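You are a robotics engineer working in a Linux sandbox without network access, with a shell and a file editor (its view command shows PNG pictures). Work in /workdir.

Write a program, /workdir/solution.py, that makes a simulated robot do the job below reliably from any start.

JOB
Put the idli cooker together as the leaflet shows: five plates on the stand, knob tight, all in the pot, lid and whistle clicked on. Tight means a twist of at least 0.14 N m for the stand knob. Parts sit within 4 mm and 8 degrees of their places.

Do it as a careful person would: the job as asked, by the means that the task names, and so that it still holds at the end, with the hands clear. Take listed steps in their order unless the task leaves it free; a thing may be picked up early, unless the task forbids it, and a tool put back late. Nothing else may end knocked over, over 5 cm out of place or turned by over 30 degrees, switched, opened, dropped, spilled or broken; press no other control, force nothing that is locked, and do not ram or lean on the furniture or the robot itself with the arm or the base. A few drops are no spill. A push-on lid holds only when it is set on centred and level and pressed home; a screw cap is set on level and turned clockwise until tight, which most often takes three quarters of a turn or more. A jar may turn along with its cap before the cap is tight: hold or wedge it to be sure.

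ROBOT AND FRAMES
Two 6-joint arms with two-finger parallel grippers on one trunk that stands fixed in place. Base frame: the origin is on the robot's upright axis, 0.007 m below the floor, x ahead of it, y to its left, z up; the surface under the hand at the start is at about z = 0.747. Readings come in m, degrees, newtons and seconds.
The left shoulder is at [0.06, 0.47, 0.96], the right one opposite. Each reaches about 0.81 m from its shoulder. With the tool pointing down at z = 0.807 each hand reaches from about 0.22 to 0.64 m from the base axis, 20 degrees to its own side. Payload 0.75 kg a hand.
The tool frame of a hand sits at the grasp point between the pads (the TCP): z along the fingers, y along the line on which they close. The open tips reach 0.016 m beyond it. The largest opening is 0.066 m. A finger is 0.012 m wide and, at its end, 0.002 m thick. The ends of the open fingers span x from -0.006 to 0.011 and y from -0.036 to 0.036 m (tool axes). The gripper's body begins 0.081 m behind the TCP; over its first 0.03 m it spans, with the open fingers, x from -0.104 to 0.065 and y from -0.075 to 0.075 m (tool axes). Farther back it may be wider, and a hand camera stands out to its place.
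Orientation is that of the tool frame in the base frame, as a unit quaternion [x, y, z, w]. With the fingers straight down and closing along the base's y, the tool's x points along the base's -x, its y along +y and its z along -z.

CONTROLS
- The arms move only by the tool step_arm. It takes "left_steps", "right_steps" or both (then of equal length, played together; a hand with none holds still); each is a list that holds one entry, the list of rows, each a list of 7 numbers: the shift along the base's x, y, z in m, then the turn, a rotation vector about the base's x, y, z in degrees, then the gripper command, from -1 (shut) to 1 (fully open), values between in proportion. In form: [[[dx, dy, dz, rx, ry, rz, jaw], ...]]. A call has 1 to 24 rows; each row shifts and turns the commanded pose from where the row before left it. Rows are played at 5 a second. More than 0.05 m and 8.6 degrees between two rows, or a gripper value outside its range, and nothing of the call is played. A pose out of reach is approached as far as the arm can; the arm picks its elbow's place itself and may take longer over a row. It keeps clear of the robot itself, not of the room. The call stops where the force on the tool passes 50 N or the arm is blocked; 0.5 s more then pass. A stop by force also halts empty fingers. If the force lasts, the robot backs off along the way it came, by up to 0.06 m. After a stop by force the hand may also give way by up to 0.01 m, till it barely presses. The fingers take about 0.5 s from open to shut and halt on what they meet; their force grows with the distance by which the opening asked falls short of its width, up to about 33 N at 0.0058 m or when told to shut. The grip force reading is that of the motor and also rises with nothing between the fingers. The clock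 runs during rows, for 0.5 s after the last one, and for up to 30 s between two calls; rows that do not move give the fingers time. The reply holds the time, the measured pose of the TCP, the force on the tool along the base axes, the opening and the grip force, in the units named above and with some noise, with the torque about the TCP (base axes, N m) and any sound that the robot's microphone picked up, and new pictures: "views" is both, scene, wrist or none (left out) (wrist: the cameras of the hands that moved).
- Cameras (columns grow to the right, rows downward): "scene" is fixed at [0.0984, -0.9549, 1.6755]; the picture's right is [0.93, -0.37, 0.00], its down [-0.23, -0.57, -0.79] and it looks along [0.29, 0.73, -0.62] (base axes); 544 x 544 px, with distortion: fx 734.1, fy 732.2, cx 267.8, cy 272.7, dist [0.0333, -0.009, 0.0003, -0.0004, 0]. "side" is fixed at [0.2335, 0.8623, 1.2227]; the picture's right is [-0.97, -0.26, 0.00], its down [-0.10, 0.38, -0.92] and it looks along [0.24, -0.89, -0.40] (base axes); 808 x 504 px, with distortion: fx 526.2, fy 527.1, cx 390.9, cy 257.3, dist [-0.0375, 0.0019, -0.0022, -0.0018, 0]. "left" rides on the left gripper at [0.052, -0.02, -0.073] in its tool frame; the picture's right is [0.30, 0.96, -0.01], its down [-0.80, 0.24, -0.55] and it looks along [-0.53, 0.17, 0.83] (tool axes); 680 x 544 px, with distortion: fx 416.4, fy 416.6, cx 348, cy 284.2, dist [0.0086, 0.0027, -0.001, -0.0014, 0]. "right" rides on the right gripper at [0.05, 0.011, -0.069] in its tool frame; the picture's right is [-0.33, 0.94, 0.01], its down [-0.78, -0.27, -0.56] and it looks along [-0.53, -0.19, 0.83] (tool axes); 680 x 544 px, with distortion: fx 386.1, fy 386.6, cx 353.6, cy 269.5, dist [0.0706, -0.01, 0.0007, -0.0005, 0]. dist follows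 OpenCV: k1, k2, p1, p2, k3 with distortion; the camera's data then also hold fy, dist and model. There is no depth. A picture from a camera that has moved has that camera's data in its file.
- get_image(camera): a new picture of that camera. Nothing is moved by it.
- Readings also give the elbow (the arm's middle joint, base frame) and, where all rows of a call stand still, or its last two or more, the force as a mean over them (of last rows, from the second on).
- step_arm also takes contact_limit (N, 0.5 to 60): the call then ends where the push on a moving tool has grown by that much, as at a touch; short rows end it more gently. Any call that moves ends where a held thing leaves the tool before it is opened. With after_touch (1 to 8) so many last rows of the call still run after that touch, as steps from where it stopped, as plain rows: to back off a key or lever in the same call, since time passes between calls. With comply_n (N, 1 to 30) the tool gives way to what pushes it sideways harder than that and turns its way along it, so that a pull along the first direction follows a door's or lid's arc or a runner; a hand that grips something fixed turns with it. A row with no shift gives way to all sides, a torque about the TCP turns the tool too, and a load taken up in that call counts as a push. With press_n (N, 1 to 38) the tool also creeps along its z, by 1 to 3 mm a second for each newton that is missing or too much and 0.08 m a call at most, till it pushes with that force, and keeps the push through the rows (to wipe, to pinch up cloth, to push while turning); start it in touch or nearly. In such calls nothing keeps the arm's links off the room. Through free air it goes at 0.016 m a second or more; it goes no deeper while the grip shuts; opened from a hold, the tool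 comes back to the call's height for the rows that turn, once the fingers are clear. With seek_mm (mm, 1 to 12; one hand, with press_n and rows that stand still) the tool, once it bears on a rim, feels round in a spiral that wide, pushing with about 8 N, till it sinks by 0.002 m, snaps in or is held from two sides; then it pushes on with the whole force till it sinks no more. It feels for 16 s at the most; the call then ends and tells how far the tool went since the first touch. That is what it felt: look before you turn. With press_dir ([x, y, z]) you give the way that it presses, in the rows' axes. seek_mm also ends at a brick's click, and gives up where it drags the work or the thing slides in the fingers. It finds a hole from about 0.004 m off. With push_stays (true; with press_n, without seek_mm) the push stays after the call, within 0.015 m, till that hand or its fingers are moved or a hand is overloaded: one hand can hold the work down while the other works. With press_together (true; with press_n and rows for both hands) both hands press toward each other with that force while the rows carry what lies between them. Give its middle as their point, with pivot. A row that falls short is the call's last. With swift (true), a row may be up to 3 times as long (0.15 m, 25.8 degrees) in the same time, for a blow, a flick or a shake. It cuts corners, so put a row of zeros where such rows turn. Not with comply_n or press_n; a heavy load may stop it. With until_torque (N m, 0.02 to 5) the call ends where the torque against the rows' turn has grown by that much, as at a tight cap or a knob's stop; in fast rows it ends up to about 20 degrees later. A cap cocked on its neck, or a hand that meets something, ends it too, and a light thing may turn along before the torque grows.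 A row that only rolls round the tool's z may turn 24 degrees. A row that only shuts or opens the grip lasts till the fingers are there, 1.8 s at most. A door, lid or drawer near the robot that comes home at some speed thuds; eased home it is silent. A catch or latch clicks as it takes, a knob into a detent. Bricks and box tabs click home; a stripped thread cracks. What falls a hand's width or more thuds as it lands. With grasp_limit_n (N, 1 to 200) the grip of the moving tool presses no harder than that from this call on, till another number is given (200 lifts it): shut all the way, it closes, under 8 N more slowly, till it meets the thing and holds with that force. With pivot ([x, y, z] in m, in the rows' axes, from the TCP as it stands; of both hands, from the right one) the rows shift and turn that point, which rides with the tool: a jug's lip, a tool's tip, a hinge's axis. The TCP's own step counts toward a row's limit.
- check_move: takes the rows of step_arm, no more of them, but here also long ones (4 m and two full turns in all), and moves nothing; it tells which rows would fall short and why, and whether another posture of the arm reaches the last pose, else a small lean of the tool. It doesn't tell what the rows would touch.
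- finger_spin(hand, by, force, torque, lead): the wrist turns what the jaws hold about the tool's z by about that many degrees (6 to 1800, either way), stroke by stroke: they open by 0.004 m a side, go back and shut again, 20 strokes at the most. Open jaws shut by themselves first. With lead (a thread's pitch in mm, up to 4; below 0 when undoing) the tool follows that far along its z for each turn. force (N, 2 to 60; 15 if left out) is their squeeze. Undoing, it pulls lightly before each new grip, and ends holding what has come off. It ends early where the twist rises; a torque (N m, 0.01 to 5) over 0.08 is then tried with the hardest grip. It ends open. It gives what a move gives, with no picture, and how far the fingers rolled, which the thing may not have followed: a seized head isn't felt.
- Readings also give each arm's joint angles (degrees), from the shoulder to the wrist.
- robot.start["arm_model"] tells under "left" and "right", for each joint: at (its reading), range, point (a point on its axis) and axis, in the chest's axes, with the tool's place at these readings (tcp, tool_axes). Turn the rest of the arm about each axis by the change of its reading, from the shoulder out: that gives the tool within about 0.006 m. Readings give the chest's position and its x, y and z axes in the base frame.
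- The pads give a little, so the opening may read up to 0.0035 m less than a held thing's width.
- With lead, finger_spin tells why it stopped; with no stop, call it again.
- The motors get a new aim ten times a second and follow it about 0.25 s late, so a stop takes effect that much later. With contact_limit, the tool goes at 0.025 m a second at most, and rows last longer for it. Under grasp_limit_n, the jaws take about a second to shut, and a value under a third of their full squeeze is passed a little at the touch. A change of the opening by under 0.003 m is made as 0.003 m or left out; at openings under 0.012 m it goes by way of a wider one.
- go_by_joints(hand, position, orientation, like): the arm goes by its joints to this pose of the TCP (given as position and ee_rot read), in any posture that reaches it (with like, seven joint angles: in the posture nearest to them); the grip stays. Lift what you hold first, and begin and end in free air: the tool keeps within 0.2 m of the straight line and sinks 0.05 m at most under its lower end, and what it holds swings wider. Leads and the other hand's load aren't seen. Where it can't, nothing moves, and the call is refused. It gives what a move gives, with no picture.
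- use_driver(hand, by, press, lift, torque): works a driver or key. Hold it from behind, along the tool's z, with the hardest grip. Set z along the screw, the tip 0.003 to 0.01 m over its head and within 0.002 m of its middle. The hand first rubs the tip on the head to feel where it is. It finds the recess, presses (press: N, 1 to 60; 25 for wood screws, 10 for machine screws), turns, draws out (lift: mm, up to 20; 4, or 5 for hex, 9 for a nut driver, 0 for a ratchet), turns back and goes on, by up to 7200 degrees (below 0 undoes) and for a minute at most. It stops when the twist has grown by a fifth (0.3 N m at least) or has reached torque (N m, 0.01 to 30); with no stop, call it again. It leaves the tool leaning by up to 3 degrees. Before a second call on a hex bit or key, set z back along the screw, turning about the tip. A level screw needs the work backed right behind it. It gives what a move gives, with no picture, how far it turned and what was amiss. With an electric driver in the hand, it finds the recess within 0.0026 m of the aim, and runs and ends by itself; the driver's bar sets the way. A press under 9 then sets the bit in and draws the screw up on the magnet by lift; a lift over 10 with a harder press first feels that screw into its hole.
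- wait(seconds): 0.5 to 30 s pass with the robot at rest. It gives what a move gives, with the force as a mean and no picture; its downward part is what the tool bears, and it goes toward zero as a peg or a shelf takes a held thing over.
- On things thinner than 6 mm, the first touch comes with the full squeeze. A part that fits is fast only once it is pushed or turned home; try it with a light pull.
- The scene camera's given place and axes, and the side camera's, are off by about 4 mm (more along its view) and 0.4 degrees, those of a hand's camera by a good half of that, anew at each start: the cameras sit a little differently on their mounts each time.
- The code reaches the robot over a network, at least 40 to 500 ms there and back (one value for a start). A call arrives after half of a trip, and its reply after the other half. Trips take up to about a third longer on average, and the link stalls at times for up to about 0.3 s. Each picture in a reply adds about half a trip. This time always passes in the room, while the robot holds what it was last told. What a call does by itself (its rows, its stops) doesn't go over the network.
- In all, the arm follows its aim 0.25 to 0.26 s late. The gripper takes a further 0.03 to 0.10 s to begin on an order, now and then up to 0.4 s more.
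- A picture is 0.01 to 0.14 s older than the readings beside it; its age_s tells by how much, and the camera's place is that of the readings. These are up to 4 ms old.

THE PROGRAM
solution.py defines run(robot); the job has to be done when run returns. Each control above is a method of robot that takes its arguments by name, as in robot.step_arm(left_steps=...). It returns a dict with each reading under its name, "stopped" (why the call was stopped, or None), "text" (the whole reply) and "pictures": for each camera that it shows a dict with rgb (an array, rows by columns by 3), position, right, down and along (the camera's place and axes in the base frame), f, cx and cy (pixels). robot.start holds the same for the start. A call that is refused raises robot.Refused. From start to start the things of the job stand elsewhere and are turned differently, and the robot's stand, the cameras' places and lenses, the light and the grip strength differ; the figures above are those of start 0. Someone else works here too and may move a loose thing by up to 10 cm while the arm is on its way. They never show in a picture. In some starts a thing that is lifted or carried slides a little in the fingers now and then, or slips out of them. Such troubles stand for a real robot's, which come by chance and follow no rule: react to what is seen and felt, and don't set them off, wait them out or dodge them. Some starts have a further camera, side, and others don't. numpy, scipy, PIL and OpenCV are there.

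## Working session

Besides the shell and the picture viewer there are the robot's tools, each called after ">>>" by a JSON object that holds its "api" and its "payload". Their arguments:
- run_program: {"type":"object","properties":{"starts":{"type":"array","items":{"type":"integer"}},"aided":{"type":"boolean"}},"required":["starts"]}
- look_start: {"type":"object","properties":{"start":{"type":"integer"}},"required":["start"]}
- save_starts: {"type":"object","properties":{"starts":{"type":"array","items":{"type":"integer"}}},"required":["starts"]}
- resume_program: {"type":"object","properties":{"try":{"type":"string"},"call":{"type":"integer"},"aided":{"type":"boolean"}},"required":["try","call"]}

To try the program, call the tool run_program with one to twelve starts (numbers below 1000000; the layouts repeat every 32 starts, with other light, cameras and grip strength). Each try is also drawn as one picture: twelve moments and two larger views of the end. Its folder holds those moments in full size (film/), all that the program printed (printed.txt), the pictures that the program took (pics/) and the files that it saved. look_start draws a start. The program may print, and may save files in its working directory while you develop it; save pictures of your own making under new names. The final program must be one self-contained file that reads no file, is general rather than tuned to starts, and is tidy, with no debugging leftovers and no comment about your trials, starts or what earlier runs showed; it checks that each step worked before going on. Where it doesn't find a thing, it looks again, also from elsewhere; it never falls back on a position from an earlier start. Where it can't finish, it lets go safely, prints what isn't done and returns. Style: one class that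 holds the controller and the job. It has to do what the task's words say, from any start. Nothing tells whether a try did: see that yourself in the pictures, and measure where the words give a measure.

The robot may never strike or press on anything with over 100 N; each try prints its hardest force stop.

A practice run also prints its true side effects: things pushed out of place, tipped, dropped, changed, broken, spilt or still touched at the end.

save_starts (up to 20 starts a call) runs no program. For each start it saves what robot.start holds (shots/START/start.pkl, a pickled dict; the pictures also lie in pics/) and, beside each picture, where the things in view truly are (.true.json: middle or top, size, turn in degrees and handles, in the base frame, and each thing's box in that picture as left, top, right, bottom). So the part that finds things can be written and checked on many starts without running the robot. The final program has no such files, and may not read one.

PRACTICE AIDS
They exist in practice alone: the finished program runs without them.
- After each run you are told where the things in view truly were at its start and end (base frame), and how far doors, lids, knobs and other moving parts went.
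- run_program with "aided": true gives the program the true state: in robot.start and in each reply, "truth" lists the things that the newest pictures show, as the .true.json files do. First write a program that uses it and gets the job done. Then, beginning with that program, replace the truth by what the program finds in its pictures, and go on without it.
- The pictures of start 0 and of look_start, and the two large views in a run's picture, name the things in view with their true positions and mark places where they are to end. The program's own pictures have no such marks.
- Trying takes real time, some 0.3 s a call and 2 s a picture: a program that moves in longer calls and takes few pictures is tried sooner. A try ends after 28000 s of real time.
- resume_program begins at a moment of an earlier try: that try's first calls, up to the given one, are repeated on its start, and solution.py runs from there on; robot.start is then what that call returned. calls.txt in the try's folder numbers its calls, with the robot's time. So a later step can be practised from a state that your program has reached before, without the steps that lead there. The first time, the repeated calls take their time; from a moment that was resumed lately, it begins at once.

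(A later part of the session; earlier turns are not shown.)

```bash
cd /workdir; cat src/p4* | tail -n +520; cat src/p5*
```

```text
            self.move(thing, self.standing(pose) if level else pose)
        elif thing is self.pot and not thing.parts:
            scores = handle_scores(view, fit.pose, self.scale)
            if scores.max() >= min(self.handles_seen, 4):
                fit.pose = fit.pose @ upright([0, 0, 0], wrap(3 * DEG * scores.argmax(), np.pi))
            self.handles_seen = max(self.handles_seen, scores.max())
        self.move(face, fit.pose)
        return True

    def search(self, thing):
        """Looks for the thing, first where it was last and then all over the counter."""
        spots = list(product((0.33, 0.53), np.linspace(-0.3, 0.6, 6)))
        if thing.pose is not None:
            last = thing.pose[:2, 3]
            spots = [last] + sorted(spots, key=lambda xy: norm(xy - last))
        height = self.board + 0.5 * RIM * (thing is self.pot or bool(thing.parts))
        for turn, xy in [(-50, spots[0]), *product((0, 70), spots)]:
            arm = self.left if xy[1] > -0.04 else self.right
            if self.sight(self.look_at(arm, [*xy, height], 0.3, turn * DEG), thing):
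                return
        raise RuntimeError(f"the {thing.kind} is nowhere to be seen")

    def review(self):
        """Checks from above that the loose things are still where they were, and finds those that aren't."""
        def shows(view, thing):
            face = self.face(thing)
            fit = view and match(view, face.kind, face.pose, self.scale, spread_of(*LOOSENESS[face.kind]), expected=False)
            return fit and apart(fit.pose, face.pose) < 0.01

        unseen = [thing for thing in self.others() if not thing.base]
        while unseen:
            thing = min(unseen, key=lambda thing: (BULK[thing.kind][0][2], -thing.pose[1, 3]))
            view = self.look_at(self.left, self.face_point(thing), 0.33)
            if not shows(view, thing) and not self.sight(view, thing):
                self.search(thing)
            unseen = [other for other in unseen if other is not thing and not shows(view, other)]

    def locate(self, arm, thing):
        """Measures the thing's place from close by."""
        for turn in (0, 60, -60):
            target = self.face_point(thing)
            if self.sight(self.look_at(arm, target, 0.21, turn * DEG, lowest=0.15), thing):
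                if norm(self.face_point(thing) - target) < 0.03:
                    return
            elif turn:
                self.search(thing)
        raise RuntimeError(f"the {thing.kind} can't be made out")

    def study(self, view):
        """Adds what a picture shows of the large parts to the map and to the calibration."""
        def note(thing, fit, noise):
            relative = inv(view.pose) @ fit.pose
            relative[:3, 3] /= self.scale
            self.sightings.append(Record(arm=view.arm, q=view.q, mount=view.mount, relative=relative, thing=thing,
                                         weight=whitener(fit.info, noise * SIGHTING_NOISE)))

        def adjust():
            self.scale, self.board = calibrate(self.arms, self.sightings, self.scale, self.board)
            self.placed(view)

        first = len(self.sightings)
        for fit in find_plates(view, self.board, self.scale):
            plate = min(self.plates, key=lambda plate: 0.105 if plate.pose is None else apart(plate.pose, fit.pose))
            if 1 in fit.holes and 4 in fit.holes:
                plate.pose = fit.pose if plate.pose is None else plate.pose
                note(plate, fit, 1)
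        adjust()
        for thing in (self.pot, self.lid, self.stand):
            if self.sight(view, thing):
                fit = match(view, thing.kind, thing.pose, self.scale, spread_of(20, 20, 4), False, 3 * MM)
                if fit and fit.count > 60:
                    note(thing, fit, 8)
        adjust()
        for new in self.sightings[first:]:
            if norm(apply(view.pose, self.scale * new.relative[:3, 3])[:2] - new.thing.pose[:2, 3]) > 0.015:
                self.sightings = [old for old in self.sightings if old is new or old.thing is not new.thing]
                adjust()
        return view

    def survey(self):
        """Finds the parts and the board, and learns how the arms and their cameras are off."""
        def study(arm, xy, *how, **options):
            view = self.look_at(arm, [*xy, self.board], *how, **options)
            views.extend([self.study(view)] if view else [])

        def nearest(arm, things):
            spots = [thing.pose[:2, 3] for thing in things if thing.pose is not None]
            return sorted(spots, key=lambda xy: norm(xy - arm.shoulder[:2]))

        views = []
        for xy in ((0.38, 0.25), (0.36, 0.05), (0.54, 0.12), (0.54, 0.42), (0.34, 0.46)):
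            study(self.left, xy, 0.33)
        for xy in nearest(self.right, self.plates)[:1] + [(0.35, -0.02), (0.56, -0.05), (0.55, -0.22), (0.35, -0.25)]:
            study(self.right, xy, 0.33)
        for thing in (self.pot, self.stand, self.lid, *self.plates):
            if thing.pose is None:
                self.search(thing)
        marks = nearest(self.right, self.plates)[:1] + nearest(self.right, [self.lid])
        for i, (turn, tilt) in enumerate([(0, 20), (-130, 0), (50, 10), (-60, 20), (-50, 10), (70, -20), (0, 35), (140, 10)]):
            study(self.right, marks[i % 2], 0.22, turn * DEG, tilt * DEG, lowest=0.07)
        marks = nearest(self.left, self.plates)
        for i, (turn, tilt) in enumerate([(-140, 0), (-70, 20), (-20, -20), (0, 30), (30, 20), (90, 25), (140, -20), (150, 10)]):
            study(self.left, marks[i % 5], 0.21, turn * DEG, tilt * DEG, lowest=0.07)
        views = [self.placed(view) for view in views]
        self.outline = find_board(views, self.board, np.array(nearest(self.left, self.things)))
        for thing in (self.knob, self.whistle):
            fits = [fit for view in views if (fit := self.spot(view, thing))]
            if fits:
                thing.pose = max(fits, key=lambda a: a.count + sum(b.count for b in fits if apart(a.pose, b.pose) < 0.012)).pose
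            else:
                self.search(thing)
        self.lane = self.plan_lane()

    # ------------------------------------------------------------ handling

    def grasp(self, arm, thing, grip):
        """Grips the thing with the tool at that pose in the thing's frame."""
        _, opening, arm.width = self.grips(thing)
        planned = thing.pose @ grip
        self.make_way(arm)
        self.travel(arm, raised(planned, HOVER))
        self.set_opening(arm, FULL_OPENING)
        if not self.sight(self.look(arm), thing):
            self.locate(arm, thing)
        goal = thing.pose @ grip
        if apart(goal, planned) > 0.015 or abs(gap(goal, planned)[5]) > 15 * DEG:
            raise self.astray(thing, "has moved")
        if norm(gap(self.tool(arm), raised(planned, HOVER))[:3]) > 0.02:
            self.travel(arm, raised(goal, HOVER))
        self.set_opening(arm, opening)
        self.settle(arm, raised(goal, 0.028), 1.5 * MM)
        if self.lower(arm, raised(goal, MM), 3.5 * MM):
            if gap(self.tool(arm), goal)[2] > 7 * MM:
                raise self.astray(thing, "is in the fingers' way")
            goal[2, 3] = self.tool(arm)[2, 3] + 3 * MM
            self.ease(arm)
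        self.settle(arm, goal)
        self.set_opening(arm, 0)
        if abs(arm.opening - arm.width) > 1.8 * MM + 0.06 * arm.width:
            self.set_opening(arm, opening)
            raise self.astray(thing, "isn't between the fingers")
        miss = (inv(self.tool(arm)) @ thing.pose @ grip)[:3, 3]
        arm.held, arm.grip = thing, frame(miss * [1, 0, 1]) @ inv(grip)

    def take(self, arm, thing, grip):
        """Grips the thing and lifts it, away from what stands close."""
        self.grasp(arm, thing, grip)
        shifts = np.vstack([np.zeros(3), circle(8 * MM, 0, 8)])
        room = self.room(frame(shifts) @ thing.pose, self.skin(thing), self.others(thing))
        goal = frame(shifts[np.minimum(room, 0.01).argmax()]) @ raised(thing.pose @ grip, 0.028)
        for _ in range(3):
            if gap(goal, self.tool(arm))[2] > 7 * MM:
                self.straight(arm, goal, 0.04)
                self.check_hold(arm)

    def check_grip(self, arm):
        """Measures how the held thing sits in the fingers. Gives the picture of what lies beyond it."""
        view, thing = self.look(arm), arm.held
        self.check_hold(arm)
        face = self.face(thing)
        self.move(thing, self.tool(arm) @ arm.grip)
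        if face.kind in PLAY:
            fits = [match(view, face.kind, raised(face.pose, -slid * MM), self.scale, spread_of(*PLAY[face.kind]),
                          slack=3 * MM) for slid in (0, 4, 8, 12)]
            best = max(filter(None, fits), key=lambda fit: fit.count, default=None)
            if best:
                self.move(thing, best.pose @ inv(face.pose) @ thing.pose)
                arm.grip = inv(self.tool(arm)) @ thing.pose
        if thing is not self.lid:
            view.clear = masked(view, apply(thing.pose, self.skin(thing)))
        return view

    def let_go(self, arm, rise=HOVER):
        """Opens the hand and draws it up."""
        thing, arm.held = arm.held, None
        self.ease(arm)
        self.move(thing, self.tool(arm) @ arm.grip)
        self.set_opening(arm, self.grips(thing)[1])
        self.straight(arm, raised(self.tool(arm), rise), 0.06)
        self.set_opening(arm, FULL_OPENING)

    def put_down(self, arm, pose):
        """Sets what the hand holds on the board."""
        thing = arm.held
        self.travel(arm, raised(pose, 0.028) @ inv(arm.grip))
        self.check_grip(arm)
        goal = pose @ inv(arm.grip)
        self.settle(arm, raised(goal, 0.02), 2 * MM)
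        self.lower(arm, raised(goal, -0.016))
        if gap(self.tool(arm), goal)[2] > 0.016:
            raise RuntimeError(f"something is under the {thing.kind}")
        self.let_go(arm)
        self.move(thing, self.standing(thing.pose))
        if not self.sight(self.look(arm), thing):
            self.locate(arm, thing)

    def shift(self, thing):
        """Moves the thing toward a spot where the left hand can work on it. Tells whether there was a way."""
        cost, *plan = self.plan_shift(thing)
        if cost < np.inf:
            grip, pose, arm = plan
            self.take(arm, thing, grip)
            self.put_down(arm, pose)
        return cost < np.inf

    def bring(self, thing, bearable=4 * MM):
        """Passes the thing on till it stands handy for the left hand, as far as there is room."""
        for _ in range(4):
            if self.unease(thing, thing.pose[:2, 3]) < bearable or not self.shift(thing):
                break

    def fetch(self, thing, base, heights, turns=TURNS, tilts=(0,)):
        """Gets the thing into the left hand, fit to go on the base at one of the turns. Gives that turn."""
        for most in (2, 3, 5, 9):
            cost, grip, turn = self.plan_fit(thing, base, heights, turns, tilts)
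            if cost < most or not self.shift(thing) and cost < np.inf:
                self.take(self.left, thing, grip)
                return turn
        raise RuntimeError(f"the {thing.kind} can't be taken")

    def take_upright(self, thing):
        """Grips the thing, by what is on top of it, with the left hand upright."""
        grips = self.grips(thing, (0,))[0]
        self.grasp(self.left, thing, grips[abs(joints_for(self.left, thing.pose @ grips)[:, 5]).argmin()])

    def over(self, base, height, turn):
        """The tool pose that has what the left hand holds upright on the base's axis."""
        return upright(base.pose[:3, 3] + [0, 0, height * self.scale], turn) @ inv(self.left.grip)

    def height_on(self, base):
        """How high on the base the foot of what the left hand holds is, at the parts' nominal size."""
        return ((self.tool(self.left) @ self.left.grip)[2, 3] - base.pose[2, 3]) / self.scale

    def aim(self, base, face=None):
        """Measures the held thing and its base in one picture."""
        whole = base.base or base
        was = whole.pose
        if not self.sight(self.check_grip(self.left), whole, face) or apart(whole.pose, was) > 0.02:
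            raise self.astray(whole, "isn't where it was")

    def line_up(self, base, top, turn, face=None):
        """Brings what the left hand holds just over the top of the base, aiming by sight."""
        self.travel(self.left, self.over(base, top + 0.025, turn))
        for clearance in (0.012, 0.005):
            self.aim(base, face)
            self.settle(self.left, self.over(base, top + clearance, turn), clearance / 10)

    def attach(self, part, base, seat):
        part.base = base
        base.parts.append(part)
        self.move(part, upright(base.pose[:3, 3] + [0, 0, seat * self.scale], yaw_of(part.pose)))

    def detach(self, part):
        part.base.parts.pop()
        part.base = None

    def recover(self):
        """Frees the hands after a setback and finds what has gone astray."""
        for arm in self.arms:
            self.ease(arm)
            if not arm.held and arm.jaw == -1:
                self.set_opening(arm, arm.opening + 0.02)
            if (rise := arm.free_height - self.tool(arm)[2, 3]) > 5 * MM:
                self.straight(arm, raised(self.tool(arm), rise), 0.04)
            self.check_hold(arm)
            if arm.held:
                cost, _, pose = self.plan_drop(arm, arm.held, inv(arm.grip)[None], np.zeros(1))
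                if cost == np.inf:
                    raise RuntimeError(f"there is no room to put the {arm.held.kind} down")
                self.put_down(arm, pose)
        while self.strays:
            thing = self.strays[-1]
            if not (thing.kind == "plate" and apart(thing.pose, self.stand.pose) < 0.01 and self.threaded(thing)):
                self.move(thing, self.standing(thing.pose))
                self.search(thing)
            self.strays.pop()

    # ----------------------------------------------------------------- job

    def make_room(self):
        """Brings the stand to a handy spot once there is one, and the small parts out of the plates' way."""
        stand = self.stand
        if self.stack and (self.unease(stand, self.free_spots(stand)[0]) < -4 * MM).any():
            self.bring(stand)
        stays = self.stack and self.unease(stand, stand.pose[:2, 3]) < 4 * MM
        for thing in (self.knob, self.whistle):
            if apart(thing.pose, stand.pose) < (SPACINGS[thing.kind]["stand"] - 5 * MM if stays else 0.08) * self.scale:
                self.shift(thing)

    def plan_plate(self, plate, turns):
        """Plans the plate's way down the rod, at one of these turns against the plate below."""
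        heights = ROD_TOP - 0.03, max(FIRST_SEAT + PLATE_STEP * len(self.stack), PALM_CLEAR)
        return self.plan_fit(plate, self.stand, heights, yaw_of(self.face(self.stand).pose) + turns, TILTS)

    def next_plate(self):
        """The plate that is most in the stand's way or frees the best spot for it; once the stand
        is settled, the farthest, which is easiest to get at while the stack is low."""
        def urgency(plate):
            xy = plate.pose[:2, 3]
            return (30 * min(apart(plate.pose, self.stand.pose), 0.133 * self.scale) + max(0.06 - self.inset(xy), 0)
                    + max(self.unease(self.stand, xy, plate), 0) + 0.3 * np.clip(self.in_lane(self.stand, xy), 0, 0.06))
        loose = [plate for plate in self.plates if not plate.base]
        if self.stack and self.unease(self.stand, self.stand.pose[:2, 3]) < 4 * MM:
            return max(loose, key=lambda plate: norm(plate.pose[:2, 3] - self.left.shoulder[:2]))
        return min(loose, key=urgency)

    def thread_plate(self, count):
        """Puts plates on the stand till it holds that many."""
        arm, stand = self.left, self.stand
        while len(self.stack) < count:
            self.make_room()
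            plate = self.next_plate()
            turns = np.array([STAGGER]) if self.stack else TURNS
            if self.plan_plate(plate, turns)[0] > 2.5 and self.shift(plate):
                self.make_room()
            cost, grip, turn = self.plan_plate(plate, turns)
            if cost > 3.5 and self.stack:
                cost, grip, turn = self.plan_plate(plate, STAGGER * np.array([1, 3, 5]))
            if cost == np.inf:
                self.shift(stand)
                raise RuntimeError("the plate can't be taken to the stand")
            if not self.stack:
                self.locate(arm, stand)
            self.take(arm, plate, grip)
            seat = FIRST_SEAT + PLATE_STEP * len(self.stack)
            self.travel(arm, self.over(stand, ROD_TOP + 0.022, turn))
            self.settle(arm, self.over(stand, ROD_TOP + 0.01, turn), 2 * MM)
            self.check_grip(arm)
            self.settle(arm, self.over(stand, ROD_TOP - 0.004, turn))
            if self.lower(arm, self.over(stand, ROD_TOP - 0.024, turn)):
                raise self.astray(stand, "isn't under the plate's hub")
            seated = self.lower(arm, self.over(stand, max(seat - 0.015, PALM_CLEAR), turn), 4 * MM)
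            if self.stack:
                self.ease(arm)
                self.check_grip(arm)
                if not seated or abs(self.height_on(stand) - seat) > 3.5 * MM:
                    raise self.astray(stand, "doesn't take the plate")
            self.let_go(arm, max(ROD_TOP + 0.01 - self.height_on(stand), HOVER))
            if not self.threaded(plate):
                self.astray(stand, "")
                raise self.astray(plate, "isn't on the stand")

    def threaded(self, plate):
        """Checks by sight that the plate lies on top of those on the stand."""
        seat = FIRST_SEAT + PLATE_STEP * len(self.stack)
        was = self.stand.pose
        self.attach(plate, self.stand, seat)
        self.stack.append(plate)
        for turn in (None, 0, 70):
            view = self.look(self.left) if turn is None else self.look_at(self.left, plate.pose[:3, 3], 0.2, turn * DEG)
            fit = view and self.spot(view, self.stand)
            if fit and apart(fit.pose, was) < 0.02 and abs(fit.pose[2, 3] - plate.pose[2, 3]) < 4 * MM:
                return self.sight(view, self.stand)
        self.detach(self.stack.pop())
        return False

    def screwing_pose(self):
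        """The tool upright round the knob on the stand, rolled back for a full stroke."""
        top = self.stack[-1].pose[:3, 3]
        height = (KNOB_SEAT - FIRST_SEAT - 4 * PLATE_STEP + 0.014) * self.scale + PAD
        return frame(top + [0, 0, height], hand_axes(np.arctan2(*(top - self.left.shoulder)[1::-1]) + STROKE, 0.0))

    def start_knob(self):
        """Sets the knob on the rod and gives it its first turn."""
        arm, stand = self.left, self.stand
        self.bring(stand)
        self.fetch(self.knob, stand, [KNOB_SEAT])
        turn = yaw_of(self.screwing_pose() @ arm.grip)
        self.line_up(stand, ROD_TOP, turn)
        if not self.lower(arm, self.over(stand, KNOB_SEAT - 4 * MM, turn)):
            raise self.astray(stand, "isn't under the knob")
        self.press(arm, 8)
        self.roll(arm, -STROKE, 13.5 * DEG)
        self.check_hold(arm)
        arm.held = None
        self.attach(self.knob, stand, KNOB_SEAT)
        self.end_stroke()

    def begin_stroke(self, force):
        """Grips the knob on the rod and bears down, so that the stand doesn't turn along."""
        arm = self.left
        _, opening, width = self.grips(self.stand)
        self.settle(arm, self.screwing_pose())
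        self.set_opening(arm, 0)
        if abs(arm.opening - width) > 3 * MM:
            self.set_opening(arm, opening)
            self.detach(self.knob)
            raise self.astray(self.knob, "isn't on the rod")
        self.press(arm, force)

    def end_stroke(self):
        """Lets go of the knob and rolls back. Gives how far the plates have turned along."""
        arm, stand, was = self.left, self.stand, self.stack[-1].pose
        self.ease(arm)
        self.move(stand, frame(gap(self.tool(arm), stand.pose)[:3] * [1, 1, 0]) @ stand.pose)
        self.set_opening(arm, FULL_OPENING)
        self.roll(arm, STROKE, 22 * DEG)
        if not self.sight(self.look(arm), stand) or apart(stand.pose, was) > 0.02:
            raise self.astray(stand, "isn't where it was")
        return abs(gap(self.stack[-1].pose, was)[5])

    def tighten_knob(self):
        """Runs the knob down stroke by stroke, and then twists it tight under a firm push."""
        arm, idle = self.left, []
        if norm(gap(self.tool(arm), self.screwing_pose())[:3]) > 0.015:
            self.bring(self.stand)
            self.make_way(arm)
            self.travel(arm, raised(self.screwing_pose(), HOVER))
            if not self.sight(self.look(arm), self.stand) or apart(self.tool(arm), self.stand.pose) > 0.02:
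                raise self.astray(self.stand, "isn't where it was")
        for angle in STROKE - np.arange(1, 11) * 6 * DEG:
            self.roll(arm, angle, 7 * DEG)
            idle.append(arm.twist)
        self.roll(arm, STROKE, 22 * DEG)
        for _ in range(10):
            self.begin_stroke(6)
            self.roll(arm, -STROKE, 13.5 * DEG)
            twist = arm.twist - np.mean(idle)
            if self.end_stroke() > 30 * DEG or twist > TIGHT:
                break
        for force in (24, 30, 34, 34):
            self.begin_stroke(force)
            self.tight = self.twist_tight(force, np.mean(idle))
            self.end_stroke()
            if self.tight:
                self.straight(arm, raised(self.tool(arm), HOVER))
                return
        raise RuntimeError("the knob doesn't get tight")

    def twist_tight(self, force, idle):
        """Turns the gripped knob in small steps, feeling the twist beyond that of the idle wrist.
        Tells whether it has safely passed what counts as tight."""
        arm, twists = self.left, [0, 0, TIGHT]
        while arm.aim[5] > -STROKE + 12 * DEG:
            self.press(arm, force - 4)
            self.roll(arm, arm.aim[5] - (5 if max(twists[-2:]) > 0.6 * TIGHT else 12) * DEG, 7 * DEG)
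            twists.append(arm.twist - idle)
            if np.mean(twists[-3:]) > 1.7 * TIGHT:
                return True
        return np.mean(twists[-12:]) > 1.15 * TIGHT

    def screw_knob(self):
        if not self.knob.base:
            self.start_knob()
        if not self.tight:
            self.tighten_knob()

    def bring_pot(self):
        """Clears the pot's way and brings it to where the left hand can reach into it."""
        if self.unease(self.pot, self.pot.pose[:2, 3]) > 4 * MM:
            self.lane = self.plan_lane()
            for thing in (self.stand, self.whistle):
                if self.in_lane(thing, thing.pose[:2, 3]) > 0.015:
                    self.bring(thing)
            self.bring(self.pot, 0.02)
        if norm(self.pot.pose[:2, 3] - self.left.shoulder[:2]) > WORKING_REACH["pot"] + 0.035:
            self.shift(self.whistle)
            raise RuntimeError("the pot can't be brought close")
        self.lane = None
        for turn in (-60, 60):
            self.sight(self.look_at(self.left, self.face_point(self.pot), 0.3, turn * DEG), self.pot)
        self.locate(self.left, self.pot)

    def fill_pot(self):
        """Lowers the stand with its plates into the middle of the pot."""
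        arm, pot, stand, top = self.left, self.pot, self.stand, self.stack[-1]
        if stand.base:
            self.detach(stand)
        if apart(stand.pose, pot.pose) > 0.02:
            self.bring_pot()
            turns = yaw_of(pot.pose) + TOP_TURN - yaw_of(top.pose) + yaw_of(stand.pose) + np.array([0, np.pi])
            turn = self.fetch(stand, pot, [RIM - 0.03, POT_FLOOR], turns)
            self.travel(arm, self.over(pot, RIM + 0.022, turn))
            self.check_grip(arm)
            self.settle(arm, self.over(pot, RIM + 0.008, turn))
            if self.lower(arm, self.over(pot, 0.045, turn), 4 * MM):
                raise self.astray(pot, "isn't under the stand")
            self.settle(arm, self.over(pot, 0.035, turn))
            self.sight(self.check_grip(arm), pot)
        else:
            turn = yaw_of(stand.pose)
            self.take_upright(stand)
        for _ in range(4):
            self.ease(arm)
            self.settle(arm, self.over(pot, 0.012, turn))
            self.lower(arm, self.over(pot, POT_FLOOR - 8 * MM, turn), 1.6 * MM)
            if apart(self.tool(arm) @ arm.grip, pot.pose) < 2 * MM:
                break
        self.let_go(arm)
        self.attach(stand, pot, POT_FLOOR)
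        view = self.look(arm)
        rim = match(view, "pot", pot.pose, self.scale, spread_of(*LOOSENESS["pot"]))
        plate = match(view, "plate", top.pose, self.scale, spread_of(*LOOSENESS["plate"]))
        if not (rim and plate):
            raise self.astray(pot, "doesn't show the plates inside")
        pot.pose, top.pose = rim.pose, plate.pose
        if apart(rim.pose, plate.pose) > 2.5 * MM:
            raise RuntimeError("the stand is off the pot's middle")

    def click_on(self, part, base, top, seat, face):
        """Sets the part on its base and presses till it snaps in."""
        arm = self.left
        if norm(self.pot.pose[:2, 3] - arm.shoulder[:2]) > WORKING_REACH["stand"]:
            self.bring(self.pot)
        turn = self.fetch(part, base, [seat], tilts=TILTS[:3 + (part is self.lid)])
        for _ in range(3):
            self.line_up(base, top, turn, face)
            snaps, deep = self.snaps, self.over(base, seat - 8 * MM, turn)
            self.lower(arm, deep, 2 * MM)
            if self.snaps == snaps:
                self.press(arm, 34 if self.height_on(base) < seat + 5 * MM else 8)
            if self.snaps == snaps:
                if not self.holds_fast(face):
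                    continue
                self.lower(arm, deep)
                self.press(arm, 28)
            self.let_go(arm)
            self.attach(part, base, seat)
            self.sight(self.look(arm), self.pot)
            return
        raise RuntimeError(f"the {part.kind} doesn't click on")

    def holds_fast(self, face):
        """Lifts the held part a little and tells whether what shows under it comes along."""
        arm = self.left
        self.ease(arm)
        start = self.tool(arm)
        self.straight(arm, raised(start, 0.018), 0.03)
        lifted = self.tool(arm) @ inv(start) @ face.pose
        fit = match(self.check_grip(arm), face.kind, lifted, self.scale, spread_of(*LOOSENESS[face.kind]))
        return bool(fit and fit.pose[2, 3] > (lifted[2, 3] + face.pose[2, 3]) / 2)

    def persist(self, *actions):
        """Tries the actions till they are done, recovering from setbacks. Tells whether they were done."""
        for _ in range(7):
            try:
                for action in (self.recover, *actions):
                    action()
                return True
            except (RuntimeError, self.robot.Refused) as setback:
                print(f"Setback: {setback}.")
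        return False

    def work(self):
        steps = [("finding the parts", self.survey),
                 *((f"plate {count} on the stand", partial(self.thread_plate, count)) for count in range(1, 6)),
                 ("knob tight", self.screw_knob),
                 ("all in the pot", self.fill_pot),
                 ("lid clicked on", lambda: self.click_on(self.lid, self.pot, RIM, LID_SEAT, self.stack[-1])),
                 ("whistle clicked on", lambda: self.click_on(self.whistle, self.lid, PIN_TOP, WHISTLE_SEAT, self.lid))]
        while steps and self.persist(self.review, steps[0][1]):
            steps.pop(0)
        self.strays.clear()
        for arm in self.arms:
            self.persist(partial(self.park, arm))
        print("Not done: " + ", ".join(what for what, _ in steps) + "." if steps else "The idli cooker is put together.")
```

```bash
cd /workdir/dev; ls; cat mk.sh r.sh st.py ev.py; cat devbase.py full.py
```

```text
a1.py
a2.py
a3.py
a4.py
a5.py
aid.py
b1.py
b2.py
b3.py
b4.py
ba.pkl
ba2.pkl
c1.py
c2.py
c3.py
c4.py
common.py
core0.py
devbase.py
e1.py
e10.py
e11.py
e2.py
e3.py
e4.py
e5.py
e6.py
e7.py
e8.py
e9.py
ed.py
ev.py
full.py
g1.py
g2.py
g3.py
g4.py
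g5.py
g6.py
g7.py
h1.py
h2.py
h3.py
h4.py
i2.py
ideal.py
iv.py
lib.py
m0.png
m1.png
m1.py
m2.py
mk.sh
r.sh
slips.py
src_026
st.py
sv.py
t1.py
t2.py
t3.py
t4.py
t5.py
t6.py
v1.py
vis0.py
#!/bin/bash
cd /workdir/dev
cat /workdir/src/p*.py /workdir/dev/devbase.py "$@" > /workdir/solution.py
if [ -n "$CP" ]; then python3 -c "
import base64,zlib,glob
f=glob.glob('/workdir/runs/$CP')[0]; import sys; print(f,file=sys.stderr)
print('STATE=%r'%base64.b64encode(zlib.compress(open(f,'rb').read())))" >> /workdir/solution.py; fi
python3 -m py_compile /workdir/solution.py
#!/bin/bash
# r.sh run nth before [after]
f=$(ls /workdir/runs/$1/out.txt); n=$(grep -n RAISE $f | sed -n "$2p" | cut -d: -f1)
echo "== $1"; sed -n "$((n-$3)),$((n+${4:-0}))p" $f | sed 's/ t[0-9]*\] */] /; s/-> None//; s/  */ /g' | cut -c1-${W:-150}
from lib import *
import sys
run,a,b=sys.argv[1].replace('s','_start'),int(sys.argv[2]),int(sys.argv[3]); h=sys.argv[4] if len(sys.argv)>4 else 'left'; L=load(run)
for k in range(a,b+1):
    e=L[k]; r=e['rep']; rows=np.array(e['kw'].get(h+'_steps',[[[0]*7]])[0])
    print(k,e['tag'][-12:],'cmd',(rows[:,:3].sum(0)*1e3).round(1),'got',((np.array(r[h+'_position'])-L[k-1]['rep'][h+'_position'])*1e3).round(1),'F',r[h+'_ft_force'],'q',np.delete(r[h+'_joint angles'],2).round().astype(int),r['stopped'] or '')
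from common import *
import sys,re
def w(a,p=360): return (a+p/2)%p-p/2
for f in sorted(sum((glob.glob('/workdir/runs/%s*/log.pkl'%a) for a in sys.argv[1:]),[]),key=lambda f:[int(x) for x in re.findall(r'\d+',f)]):
    L=pickle.load(open(f,'rb')); T=L[-1]['rep'].get('truth') or []; o=open(f[:-7]+'out.txt').read()
    g=lambda n:sorted([t for t in T if t['name']==n],key=lambda t:t['centre'][2])
    s=f.split('/')[-2]+' t%d'%L[-1]['rep'].get('time',L[-2]['rep']['time'])
    try:
        pot,st,kn,lid,wh=(g(n)[0] for n in('idli pot','idli stand','stand knob','idli pot lid','whistle')); P=g('idli plate')
        d=lambda a,b:np.hypot(*(np.array(a['centre'])-b['centre'])[:2])*1e3; sc=(pot['size'][2])/.151; z=lambda a,b:(a['foot_top_z'][0]-b['foot_top_z'][0])*1e3/sc
        s+=' st%.1f/%.0f kn%.1f lid%.1f/%.1f wh%.1f/%.1f stag%s top%d tilt%.1f'%(d(st,pot),z(st,pot),z(kn,st),d(lid,pot),z(lid,pot),d(wh,lid),z(wh,lid),[int(w(b['yaw']-a['yaw'])) for a,b in zip(P,P[1:])],(P[-1]['yaw']-pot['yaw'])%180,max(t['tilt'] for t in P+[pot,st,kn,lid,wh]))
    except Exception as e: s+=' ?'
    tw=[e['rep']['left_torque'][2] for e in L if e['tag'].endswith('twist_tight/roll')]
    print(s,'tw%d %.2f'%(len(tw),np.mean(tw[-2:])) if tw else '','R%d'%o.count('RAISE'),set(re.findall('heard : (.*)',o))-{'snap'} or '')


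import pickle, traceback, time, sys
def brief(x):
    if isinstance(x,Record):
        if hasattr(x,'rgb'): return 'view%d'%getattr(x,'k',-1)
        if hasattr(x,'share'): return 'fit(%s n%d sh%.2f)'%(brief(x.pose),x.count,x.share)
        return getattr(x,'name','rec')
    if isinstance(x,np.ndarray):
        if x.shape==(4,4): return '<%.1f %.1f %.1f y%.0f t%.1f>'%(*(x[:3,3]*1e3),yaw_of(x if x[2,2]>0 else x@frame(mat=TOOL_DOWN))/DEG,np.arccos(min(1,abs(x[2,2])))/DEG)
        return 'arr%s'%(x.shape,) if x.size>6 else str(x.round(4).tolist())
    if isinstance(x,(float,np.floating)): return '%.4g'%x
    if isinstance(x,(tuple,list)): return '('+' '.join(map(brief,x))+')'
    return str(x)[:40]
class Dev(IdliCooker):
    def __init__(s, robot):
        s.LOG=[]; s.tag='start'; s.out=open('out.txt','w'); s.truth={}; s.now=0; s.depth=[]
        np.set_printoptions(precision=1,suppress=True,linewidth=200)
        s.rec('start',{},robot.start)
        super().__init__(robot)
    def say(s,*a): print('[%d t%.0f]'%(len(s.LOG)-1,s.now)+' '*len(s.depth),*a,file=s.out); s.out.flush()
    def rec(s,name,kw,rep):
        d=dict(rep); d['pictures']={k:{a:(b if a!='rgb' else None) for a,b in v.items()} for k,v in rep.get('pictures',{}).items()}
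        s.now=rep.get('time',s.now)
        if rep.get('truth'): s.truth=rep['truth']
        s.LOG.append(dict(name=name,kw=kw,rep=d,tag='/'.join(s.depth) or s.tag))
        if hasattr(s,'arms'): s.LOG[-1]['aim']={a.name:(a.aim.copy(),a.slack.copy()) for a in s.arms}
        std=('stopped','text','time','truth','pictures','chest','arm_model','taken','stops so far')
        for k,v in rep.items():
            if not k.startswith(std+('left_','right_')) and 'joints allow' not in k: s.say('   !!',k,':',v)
        if rep.get('stopped'): s.say('   STOP',rep['stopped'])
    def call(s,control,**kw):
        rep=super().call(control,**kw); s.rec(control,kw,rep); return rep
    def view_of(s,arm,reply):
        v=super().view_of(arm,reply); v.k=len(s.LOG)-1
        s.LOG[-1].setdefault('state',{})[arm.name]=dict(pose=v.pose,faults=arm.faults.copy(),scale=s.scale,board=s.board,tool=s.tool(arm),
            things={t.name:None if t.pose is None else t.pose.copy() for t in s.things},held=arm.held and arm.held.name,grip=getattr(arm,'grip',None),outline=s.outline)
        return v
    def persist(s,*step):
        s.save('step%d'%len(s.__dict__.setdefault('done',[]))); r=super().persist(*step); s.done.append(r); return r
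    def save(s,name):
        st={k:v for k,v in s.__dict__.items() if k not in ('robot','LOG','out','views') and not callable(v)}
        pickle.dump(st,open('cp_%s_%d.pkl'%(name,len(s.LOG)-1),'wb'))
def _wrap(name,loud):
    f=getattr(Dev,name,None)
    if f is None: return
    def g(s,*a,**k):
        head=name+' '+' '.join(map(brief,a))
        if loud: s.say(head)
        s.depth.append(name)
        try: r=f(s,*a,**k)
        except (RuntimeError,s.robot.Refused) as e:
            s.depth.pop()
            if not getattr(e,'told',0): s.say('RAISE',head,':',e); e.told=1
            raise
        s.depth.pop(); extra=''
        if name in('lower','press','settle','roll','ease','set_opening'): extra=' at %s F%.1f T%.2f w%.1f'%(brief(s.tool(a[0])),a[0].push,a[0].twist,a[0].opening*1e3)
        if name=='sight': extra=' '+brief(a[1].pose)
        if name in('check_grip','grasp'): extra=' grip '+brief(inv(a[0].grip))+' w%.1f'%(a[0].opening*1e3)
        if name=='survey': extra=' scale %.4f board %.4f '%(s.scale,s.board)+' '.join(t.name+brief(t.pose) for t in s.things)
        if not loud or r is not None or extra: s.say(('' if loud else head),'->',brief(r),extra)
        return r
    setattr(Dev,name,g)
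for n in 'review survey search locate grasp take let_go put_down shift bring fetch take_upright line_up aim make_room thread_plate threaded start_knob tighten_knob twist_tight end_stroke bring_pot fill_pot click_on holds_fast'.split(): _wrap(n,True)
for n in 'sight check_grip lower press settle roll ease travel plan_shift plan_fit'.split(): _wrap(n,False)
def run(robot):
    if 'STATE' in globals():
        import base64,zlib
        d=Dev.__new__(Dev); d.__dict__.update(pickle.loads(zlib.decompress(base64.b64decode(STATE))))
        d.robot=robot; d.LOG=[]; d.views=[]; d.out=open('out.txt','w'); d.resumed=True; d.rec('start',{},robot.start)
        np.set_printoptions(precision=1,suppress=True,linewidth=200)
    else: d=Dev(robot); d.resumed=False
    try: main(d)
    except Exception: d.say(traceback.format_exc()); print(traceback.format_exc()[-400:])
    finally: d.say('cpu %.0f'%time.process_time()); pickle.dump(d.LOG,open('log.pkl','wb')); d.out.close()
KIND={'idli plate':'plate','idli stand':'stand','stand knob':'knob','whistle':'whistle','idli pot lid':'lid','idli pot':'pot'}
def main(d):
    if d.resumed:
        skip=[len(d.done)]; keep=d.persist
        def persist(*step):
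            if skip[0]: skip[0]-=1; return True
            return keep(*step)
        d.persist=persist
    d.work()
    if d.truth: d.tag='end'; d.call('get_image',camera='scene')
```

```bash
cd /workdir/dev; for s in 8 13 19; do ./r.sh 026_start$s 1 12 3; done
```

```text
== 026_start8
[590] grasp right pot <34.5 65.1 145.6 y-30 t30.0>
[593] travel left <340.0 460.0 1060.0 y0 t0.0> 
[595] travel right <489.7 -0.4 950.5 y51 t30.0> 
[596] sight view596 pot -> True <548.3 -45.5 754.8 y81 t0.0>
[599] settle right <489.5 -1.2 928.4 y51 t30.0> 0.0015 at <489.0 -0.4 928.5 y51 t30.0> F4.2 T0.00 w34.1
[604] lower right <489.5 -1.2 901.4 y51 t30.0> 0.0035 -> False at <488.7 -0.8 899.6 y51 t29.9> F4.2 T0.07 w34.1
[612] settle right <489.5 -1.2 900.4 y51 t30.0> at <489.4 -1.9 900.7 y51 t29.9> F-4.6 T0.03 w34.1
[613] grip <34.2 65.2 146.4 y-30 t30.0> w2.1
[615] STOP stopped in row 5 (right hand): the force on the tool passed its limit at 50 N (the readings are from after the stop); the commanded pose is
[616] put_down right <320.0 130.0 754.8 y105 t0.0>
[617] STOP stopped in row 9 (right hand): the force on the tool passed its limit at 50 N (the readings are from after the stop); the commanded pose is
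[619] STOP stopped in row 12 (right hand): the force on the tool passed its limit at 50 N (the readings are from after the stop); the commanded pose i
[620] RAISE travel right <248.1 146.2 929.2 y75 t30.0> : the arm was stopped on its way
[620] ease left at <339.5 459.9 1058.3 y-0 t0.1> F-0.8 T-0.02 w65.8
[620] ease right at <475.0 13.7 970.2 y51 t27.7> F-6.1 T0.04 w2.3
[620] put_down right <320.0 130.0 754.8 y105 t0.0>
== 026_start13
[220] travel left <350.4 164.0 988.9 y-47 t0.0> 
[222] travel left <412.6 461.2 1019.8 y-1 t0.0> 
[224] travel left <325.9 -13.6 957.7 y-61 t20.0> 
[225] thread_plate 3
[225] make_room 
[225] bring stand
[225] plan_fit plate 5 stand (0.103 0.0511) [3.3905] arr(7,) -> (0.5156 <-2.1 -2.1 33.7 y-135 t0.0> 3.39) 
[225] plan_fit plate 5 stand (0.103 0.0511) [3.3905] arr(7,) -> (0.5156 <-2.1 -2.1 33.7 y-135 t0.0> 3.39) 
[225] take left plate 5 <-2.1 -2.1 33.7 y-135 t0.0>
[225] grasp left plate 5 <-2.1 -2.1 33.7 y-135 t0.0>
[228] travel left <627.3 422.6 829.8 y-68 t0.0> 
[229] sight view229 plate 5 -> True <626.4 425.5 746.0 y67 t0.0>
[235] RAISE settle left <627.5 422.7 807.7 y-68 t0.0> 0.0015 : something is in the hand's way
[235] ease left at <620.7 425.3 789.8 y-68 t0.3> F-5.3 T0.06 w37.8
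[236] ease right at <335.7 -461.3 1059.3 y0 t0.3> F1.6 T0.05 w66.1
[236] review 
== 026_start19
[629] grasp right pot <-55.8 -47.1 143.1 y-45 t50.0>
[631] travel left <340.0 460.0 1060.0 y0 t0.0> 
[633] travel right <611.1 -53.6 948.0 y36 t50.0> 
[634] sight view634 pot -> True <572.5 8.8 755.0 y81 t0.0>
[638] settle right <610.4 -53.7 926.1 y36 t50.0> 0.0015 at <609.6 -53.4 923.6 y36 t49.8> F-7.4 T0.04 w34.0
[643] lower right <610.4 -53.7 899.1 y36 t50.0> 0.0035 -> False at <609.9 -53.7 899.4 y36 t50.2> F5.8 T-0.05 w34.0
[648] settle right <610.4 -53.7 898.1 y36 t50.0> at <610.0 -53.3 898.3 y36 t50.0> F5.8 T0.05 w33.7
[649] grip <-55.1 -47.8 143.4 y-45 t50.0> w4.4
[652] STOP stopped in row 4 (right hand): the force on the tool passed its limit at 50 N (the readings are from after the stop); the commanded pose is
[652] put_down right <360.0 170.0 754.9 y105 t0.0>
[653] STOP stopped in row 6 (right hand): the force on the tool passed its limit at 50 N (the readings are from after the stop); the commanded pose is
[655] STOP stopped in row 6 (right hand): the force on the tool passed its limit at 50 N (the readings are from after the stop); the commanded pose is
[656] RAISE travel right <420.5 129.2 926.3 y60 t50.0> : the arm was stopped on its way
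[656] ease left at <339.8 459.4 1062.6 y0 t0.3> F-0.7 T0.05 w65.6
[656] ease right at <588.0 -23.8 935.8 y43 t45.4> F-16.3 T-0.02 w4.4
[657] put_down right <360.0 170.0 754.9 y105 t0.0>
```

```bash
cd /workdir/dev; python3 st.py 026s8 609 632 right;  python3 st.py 026s19 646 662 right; grep -n "RAISE" ../runs/026_start13/out.txt | head -4 | cut -c1-150
```

```text
609 grasp/settle cmd [-0.2 -0.9  0.7] got [0.6 0.2 3.1] F [2.5, 3.7, -6.0] q [46 43 60  3 50 -6] 
610 grasp/settle cmd [ -3.3   0.6 -28.7] got [ 0.2  0.4 -0.9] F [-12.7, -14.9, 1.3] q [46 43 59  3 50 -6] 
611 grasp/settle cmd [-0.1  0.3 25.4] got [ 1.  -0.2  0.4] F [19.8, 19.7, -2.3] q [46 43 60  3 50 -6] 
612 grasp/settle cmd [-2.3 -0.5 -1.5] got [-1.8 -0.8 -0.7] F [8.6, 9.2, -4.6] q [46 43 60  3 50 -6] 
613 t/take/grasp cmd [0. 0. 0.] got [-0.8  0.9  0.5] F [10.6, 10.0, -0.3] q [46 43 60  3 50 -6] 
614 g/shift/take cmd [ 0.8 -0.1 33.5] got [-3.1 -1.5 10.6] F [0.8, 0.5, -16.6] q [47 43 57  3 55 -4] 
615 g/shift/take cmd [ 1.6 -2.3 10.9] got [ 0.7 -0.2  0.4] F [-8.6, -8.4, -4.1] q [47 43 57  3 55 -5] stopped in row 5 (right hand): the force on the tool passed its limit at 50 N (the readings are from after the stop); the commanded pose is now the measured one
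616 g/shift/take cmd [ 6.3  1.7 46.7] got [3.2 1.4 0.9] F [19.3, 20.3, -12.0] q [46 43 57  4 54 -6] 
617 _down/travel cmd [-234.3  144.6   16. ] got [-2.3  2.4 25. ] F [-16.3, -15.5, -6.9] q [47 43 51  3 60 -5] stopped in row 9 (right hand): the force on the tool passed its limit at 50 N (the readings are from after the stop); the commanded pose is now the measured one
618 _down/travel cmd [ 1.4  1.1 55.8] got [ 3.1  2.1 24.6] F [-1.1, -2.3, -14.4] q [47 43 46  3 64 -4] 
619 _down/travel cmd [-90.4  53.1  -2.1] got [-18.3  10.7 -13.9] F [-11.1, -10.6, -5.3] q [48 43 49  3 63 -4] stopped in row 12 (right hand): the force on the tool passed its limit at 50 N (the readings are from after the stop); the commanded pose is now the measured one
620 _down/travel cmd [ 1.7  1.6 25.5] got [ 2.9 -0.2 21.7] F [-5.9, -7.9, -6.1] q [48 43 45  3 67 -3] 
621 _down/travel cmd [-208.   123.6    0.8] got [-31.1  20.1 -17.6] F [-13.9, -17.4, -9.2] q [52 43 48  3 65 -3] stopped in row 10 (right hand): the force on the tool passed its limit at 50 N (the readings are from after the stop); the commanded pose is now the measured one
622 _down/travel cmd [ 1.6  1.6 25.4] got [ 2.1  2.5 23.6] F [-21.8, -27.1, -13.1] q [52 44 43  3 69 -2] 
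623 _down/travel cmd [-82.5  46.1  25.9] got [-30.4  18.4 -13.7] F [-13.5, -19.4, -9.6] q [55 43 46  3 67 -2] stopped in row 16 (right hand): the force on the tool passed its limit at 50 N (the readings are from after the stop); the commanded pose is now the measured one
624 _down/travel cmd [ 1.4  1.5 25.4] got [ 1.3  2.1 24.4] F [-21.2, -29.4, -14.4] q [55 44 40  3 72 -2] 
625 _down/travel cmd [-169.5   82.   -20.9] got [-23.   13.2 -12.6] F [-1.5, -3.0, -2.5] q [57 44 43  3 70 -1] stopped in row 10 (right hand): the force on the tool passed its limit at 50 N (the readings are from after the stop); the commanded pose is now the measured one
626 _down/travel cmd [ 1.2  1.4 25.4] got [ 1.1  0.2 21.4] F [-20.9, -31.4, -15.8] q [57 45 36  3 75 -1] 
627 _down/travel cmd [-48.   19.3  24.5] got [-18.8  10.1 -12.6] F [-12.2, -20.3, -9.9] q [59 45 39  3 73 -1] stopped in row 15 (right hand): the force on the tool passed its limit at 50 N (the readings are from after the stop); the commanded pose is now the measured one
628 _down/travel cmd [ 1.   1.2 25.2] got [ 1.7  1.5 22.6] F [-19.6, -31.8, -17.3] q [59 47 31  3 78  0] 
629 _down/travel cmd [-68.   21.3  21.7] got [-12.1   6.  -12.9] F [-7.2, -11.0, -7.3] q [60 47 34  3 77  0] stopped in row 9 (right hand): the force on the tool passed its limit at 50 N (the readings are from after the stop); the commanded pose is now the measured one
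630 _down/travel cmd [ 0.8  0.9 25.1] got [ 1.7  1.1 22.4] F [-16.3, -28.2, -14.7] q [60 50 23  3 84  0] 
631 _down/travel cmd [-18.2   3.6  22.9] got [-13.7   5.9 -10.8] F [-4.8, -7.0, -4.8] q [62 49 27  3 82  1] stopped in row 23 (right hand): the force on the tool passed its limit at 50 N (the readings are from after the stop); the commanded pose is now the measured one
632 _down/travel cmd [ 0.5  0.2 18.7] got [ 0.5  0.6 13.4] F [-5.4, -10.8, -6.0] q [61 54 15  3 89  1] 
646 grasp/settle cmd [ 0.3  0.7 31.3] got [-1.6 -1.   0.1] F [21.2, 15.0, -3.8] q [37 45 65  0 21  5] 
647 grasp/settle cmd [ -0.9   1.7 -28.5] got [-0.1 -0.2 -0.2] F [-20.4, -16.6, 3.5] q [37 45 65 -1 22  6] 
648 grasp/settle cmd [1.2 1.1 0.7] got [0.6 1.3 0.2] F [-12.9, -11.6, 5.8] q [37 45 64 -1 22  5] 
649 t/take/grasp cmd [0. 0. 0.] got [-1.6  3.9  0. ] F [-11.2, -7.7, 6.2] q [37 46 64 -2 21  5] 
650 g/shift/take cmd [ 1.8 -3.4 60. ] got [-0.7 -7.4  3.5] F [1.9, 1.3, -15.9] q [37 45 63  0 26  4] 
651 g/shift/take cmd [-0.6  4.4 25.5] got [2.1 2.3 5.1] F [23.9, 17.4, -20.1] q [37 45 62  0 26  4] 
652 g/shift/take cmd [-3.3 -1.3 13.4] got [-1.2 -0.5 -1.8] F [6.9, 6.2, 1.2] q [37 45 62  0 26  3] stopped in row 4 (right hand): the force on the tool passed its limit at 50 N (the readings are from after the stop); the commanded pose is now the measured one
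653 _down/travel cmd [-187.7  189.    27.1] got [-23.   23.9  -2.8] F [-10.5, -7.2, -3.5] q [39 45 62  1 27  2] stopped in row 6 (right hand): the force on the tool passed its limit at 50 N (the readings are from after the stop); the commanded pose is now the measured one
654 _down/travel cmd [ 2.5  2.9 59.7] got [ 2.5  0.  10.2] F [4.6, 5.6, -18.5] q [39 45 60  1 30  1] 
655 _down/travel cmd [-150.   145.5  -14.1] got [-3.5  6.4  8.7] F [-3.9, -2.7, -2.3] q [40 45 58  0 32  0] stopped in row 6 (right hand): the force on the tool passed its limit at 50 N (the readings are from after the stop); the commanded pose is now the measured one
656 _down/travel cmd [ 1.6  2.2 60.1] got [ 2.   2.  14.7] F [1.9, 2.9, -16.3] q [40 45 55  0 36  0] 
657 start cmd [ 0.2  0.6 17.9] got [ 1.5  1.4 14.6] F [3.8, 5.1, -16.5] q [40 45 52  0 39  0] 
658 _down/travel cmd [-167.3  152.6  -58.5] got [-8.9  6.7 -8.3] F [-21.1, -19.1, -8.4] q [41 45 54  1 38 -1] stopped in row 4 (right hand): the force on the tool passed its limit at 50 N (the readings are from after the stop); the commanded pose is now the measured one
659 _down/travel cmd [ 0.5  1.4 60.3] got [ 4.3  2.  27. ] F [-1.2, -1.3, -15.6] q [40 45 49  1 42 -1] 
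660 _down/travel cmd [-114.6  104.1  -27.9] got [-15.7  15.8  -8.6] F [2.6, 2.3, 1.1] q [42 45 50  1 41 -2] stopped in row 11 (right hand): the force on the tool passed its limit at 50 N (the readings are from after the stop); the commanded pose is now the measured one
661 _down/travel cmd [-0.4  0.7 60.6] got [ 1.8  0.9 21.4] F [-1.8, -0.9, -14.4] q [42 45 46  0 44 -2] 
662 _down/travel cmd [-148.   128.2  -90. ] got [-14.9  14.6  -8.9] F [8.2, 8.6, 1.5] q [44 45 48  1 43 -2] stopped in row 7 (right hand): the force on the tool passed its limit at 50 N (the readings are from after the stop); the commanded pose is now the measured one
213:[235 t540]    RAISE settle left <627.5 422.7 807.7 y-68 t0.0> 0.0015 : something is in the hand's way
463:[622 t1200]      RAISE travel right <329.8 96.3 916.5 y75 t30.0> : the arm was stopped on its way
469:[626 t1211]  RAISE travel right <329.8 96.3 916.5 y75 t30.0> : the arm was stopped on its way
475:[630 t1223]  RAISE travel right <329.8 96.3 916.5 y75 t30.0> : the arm was stopped on its way
```

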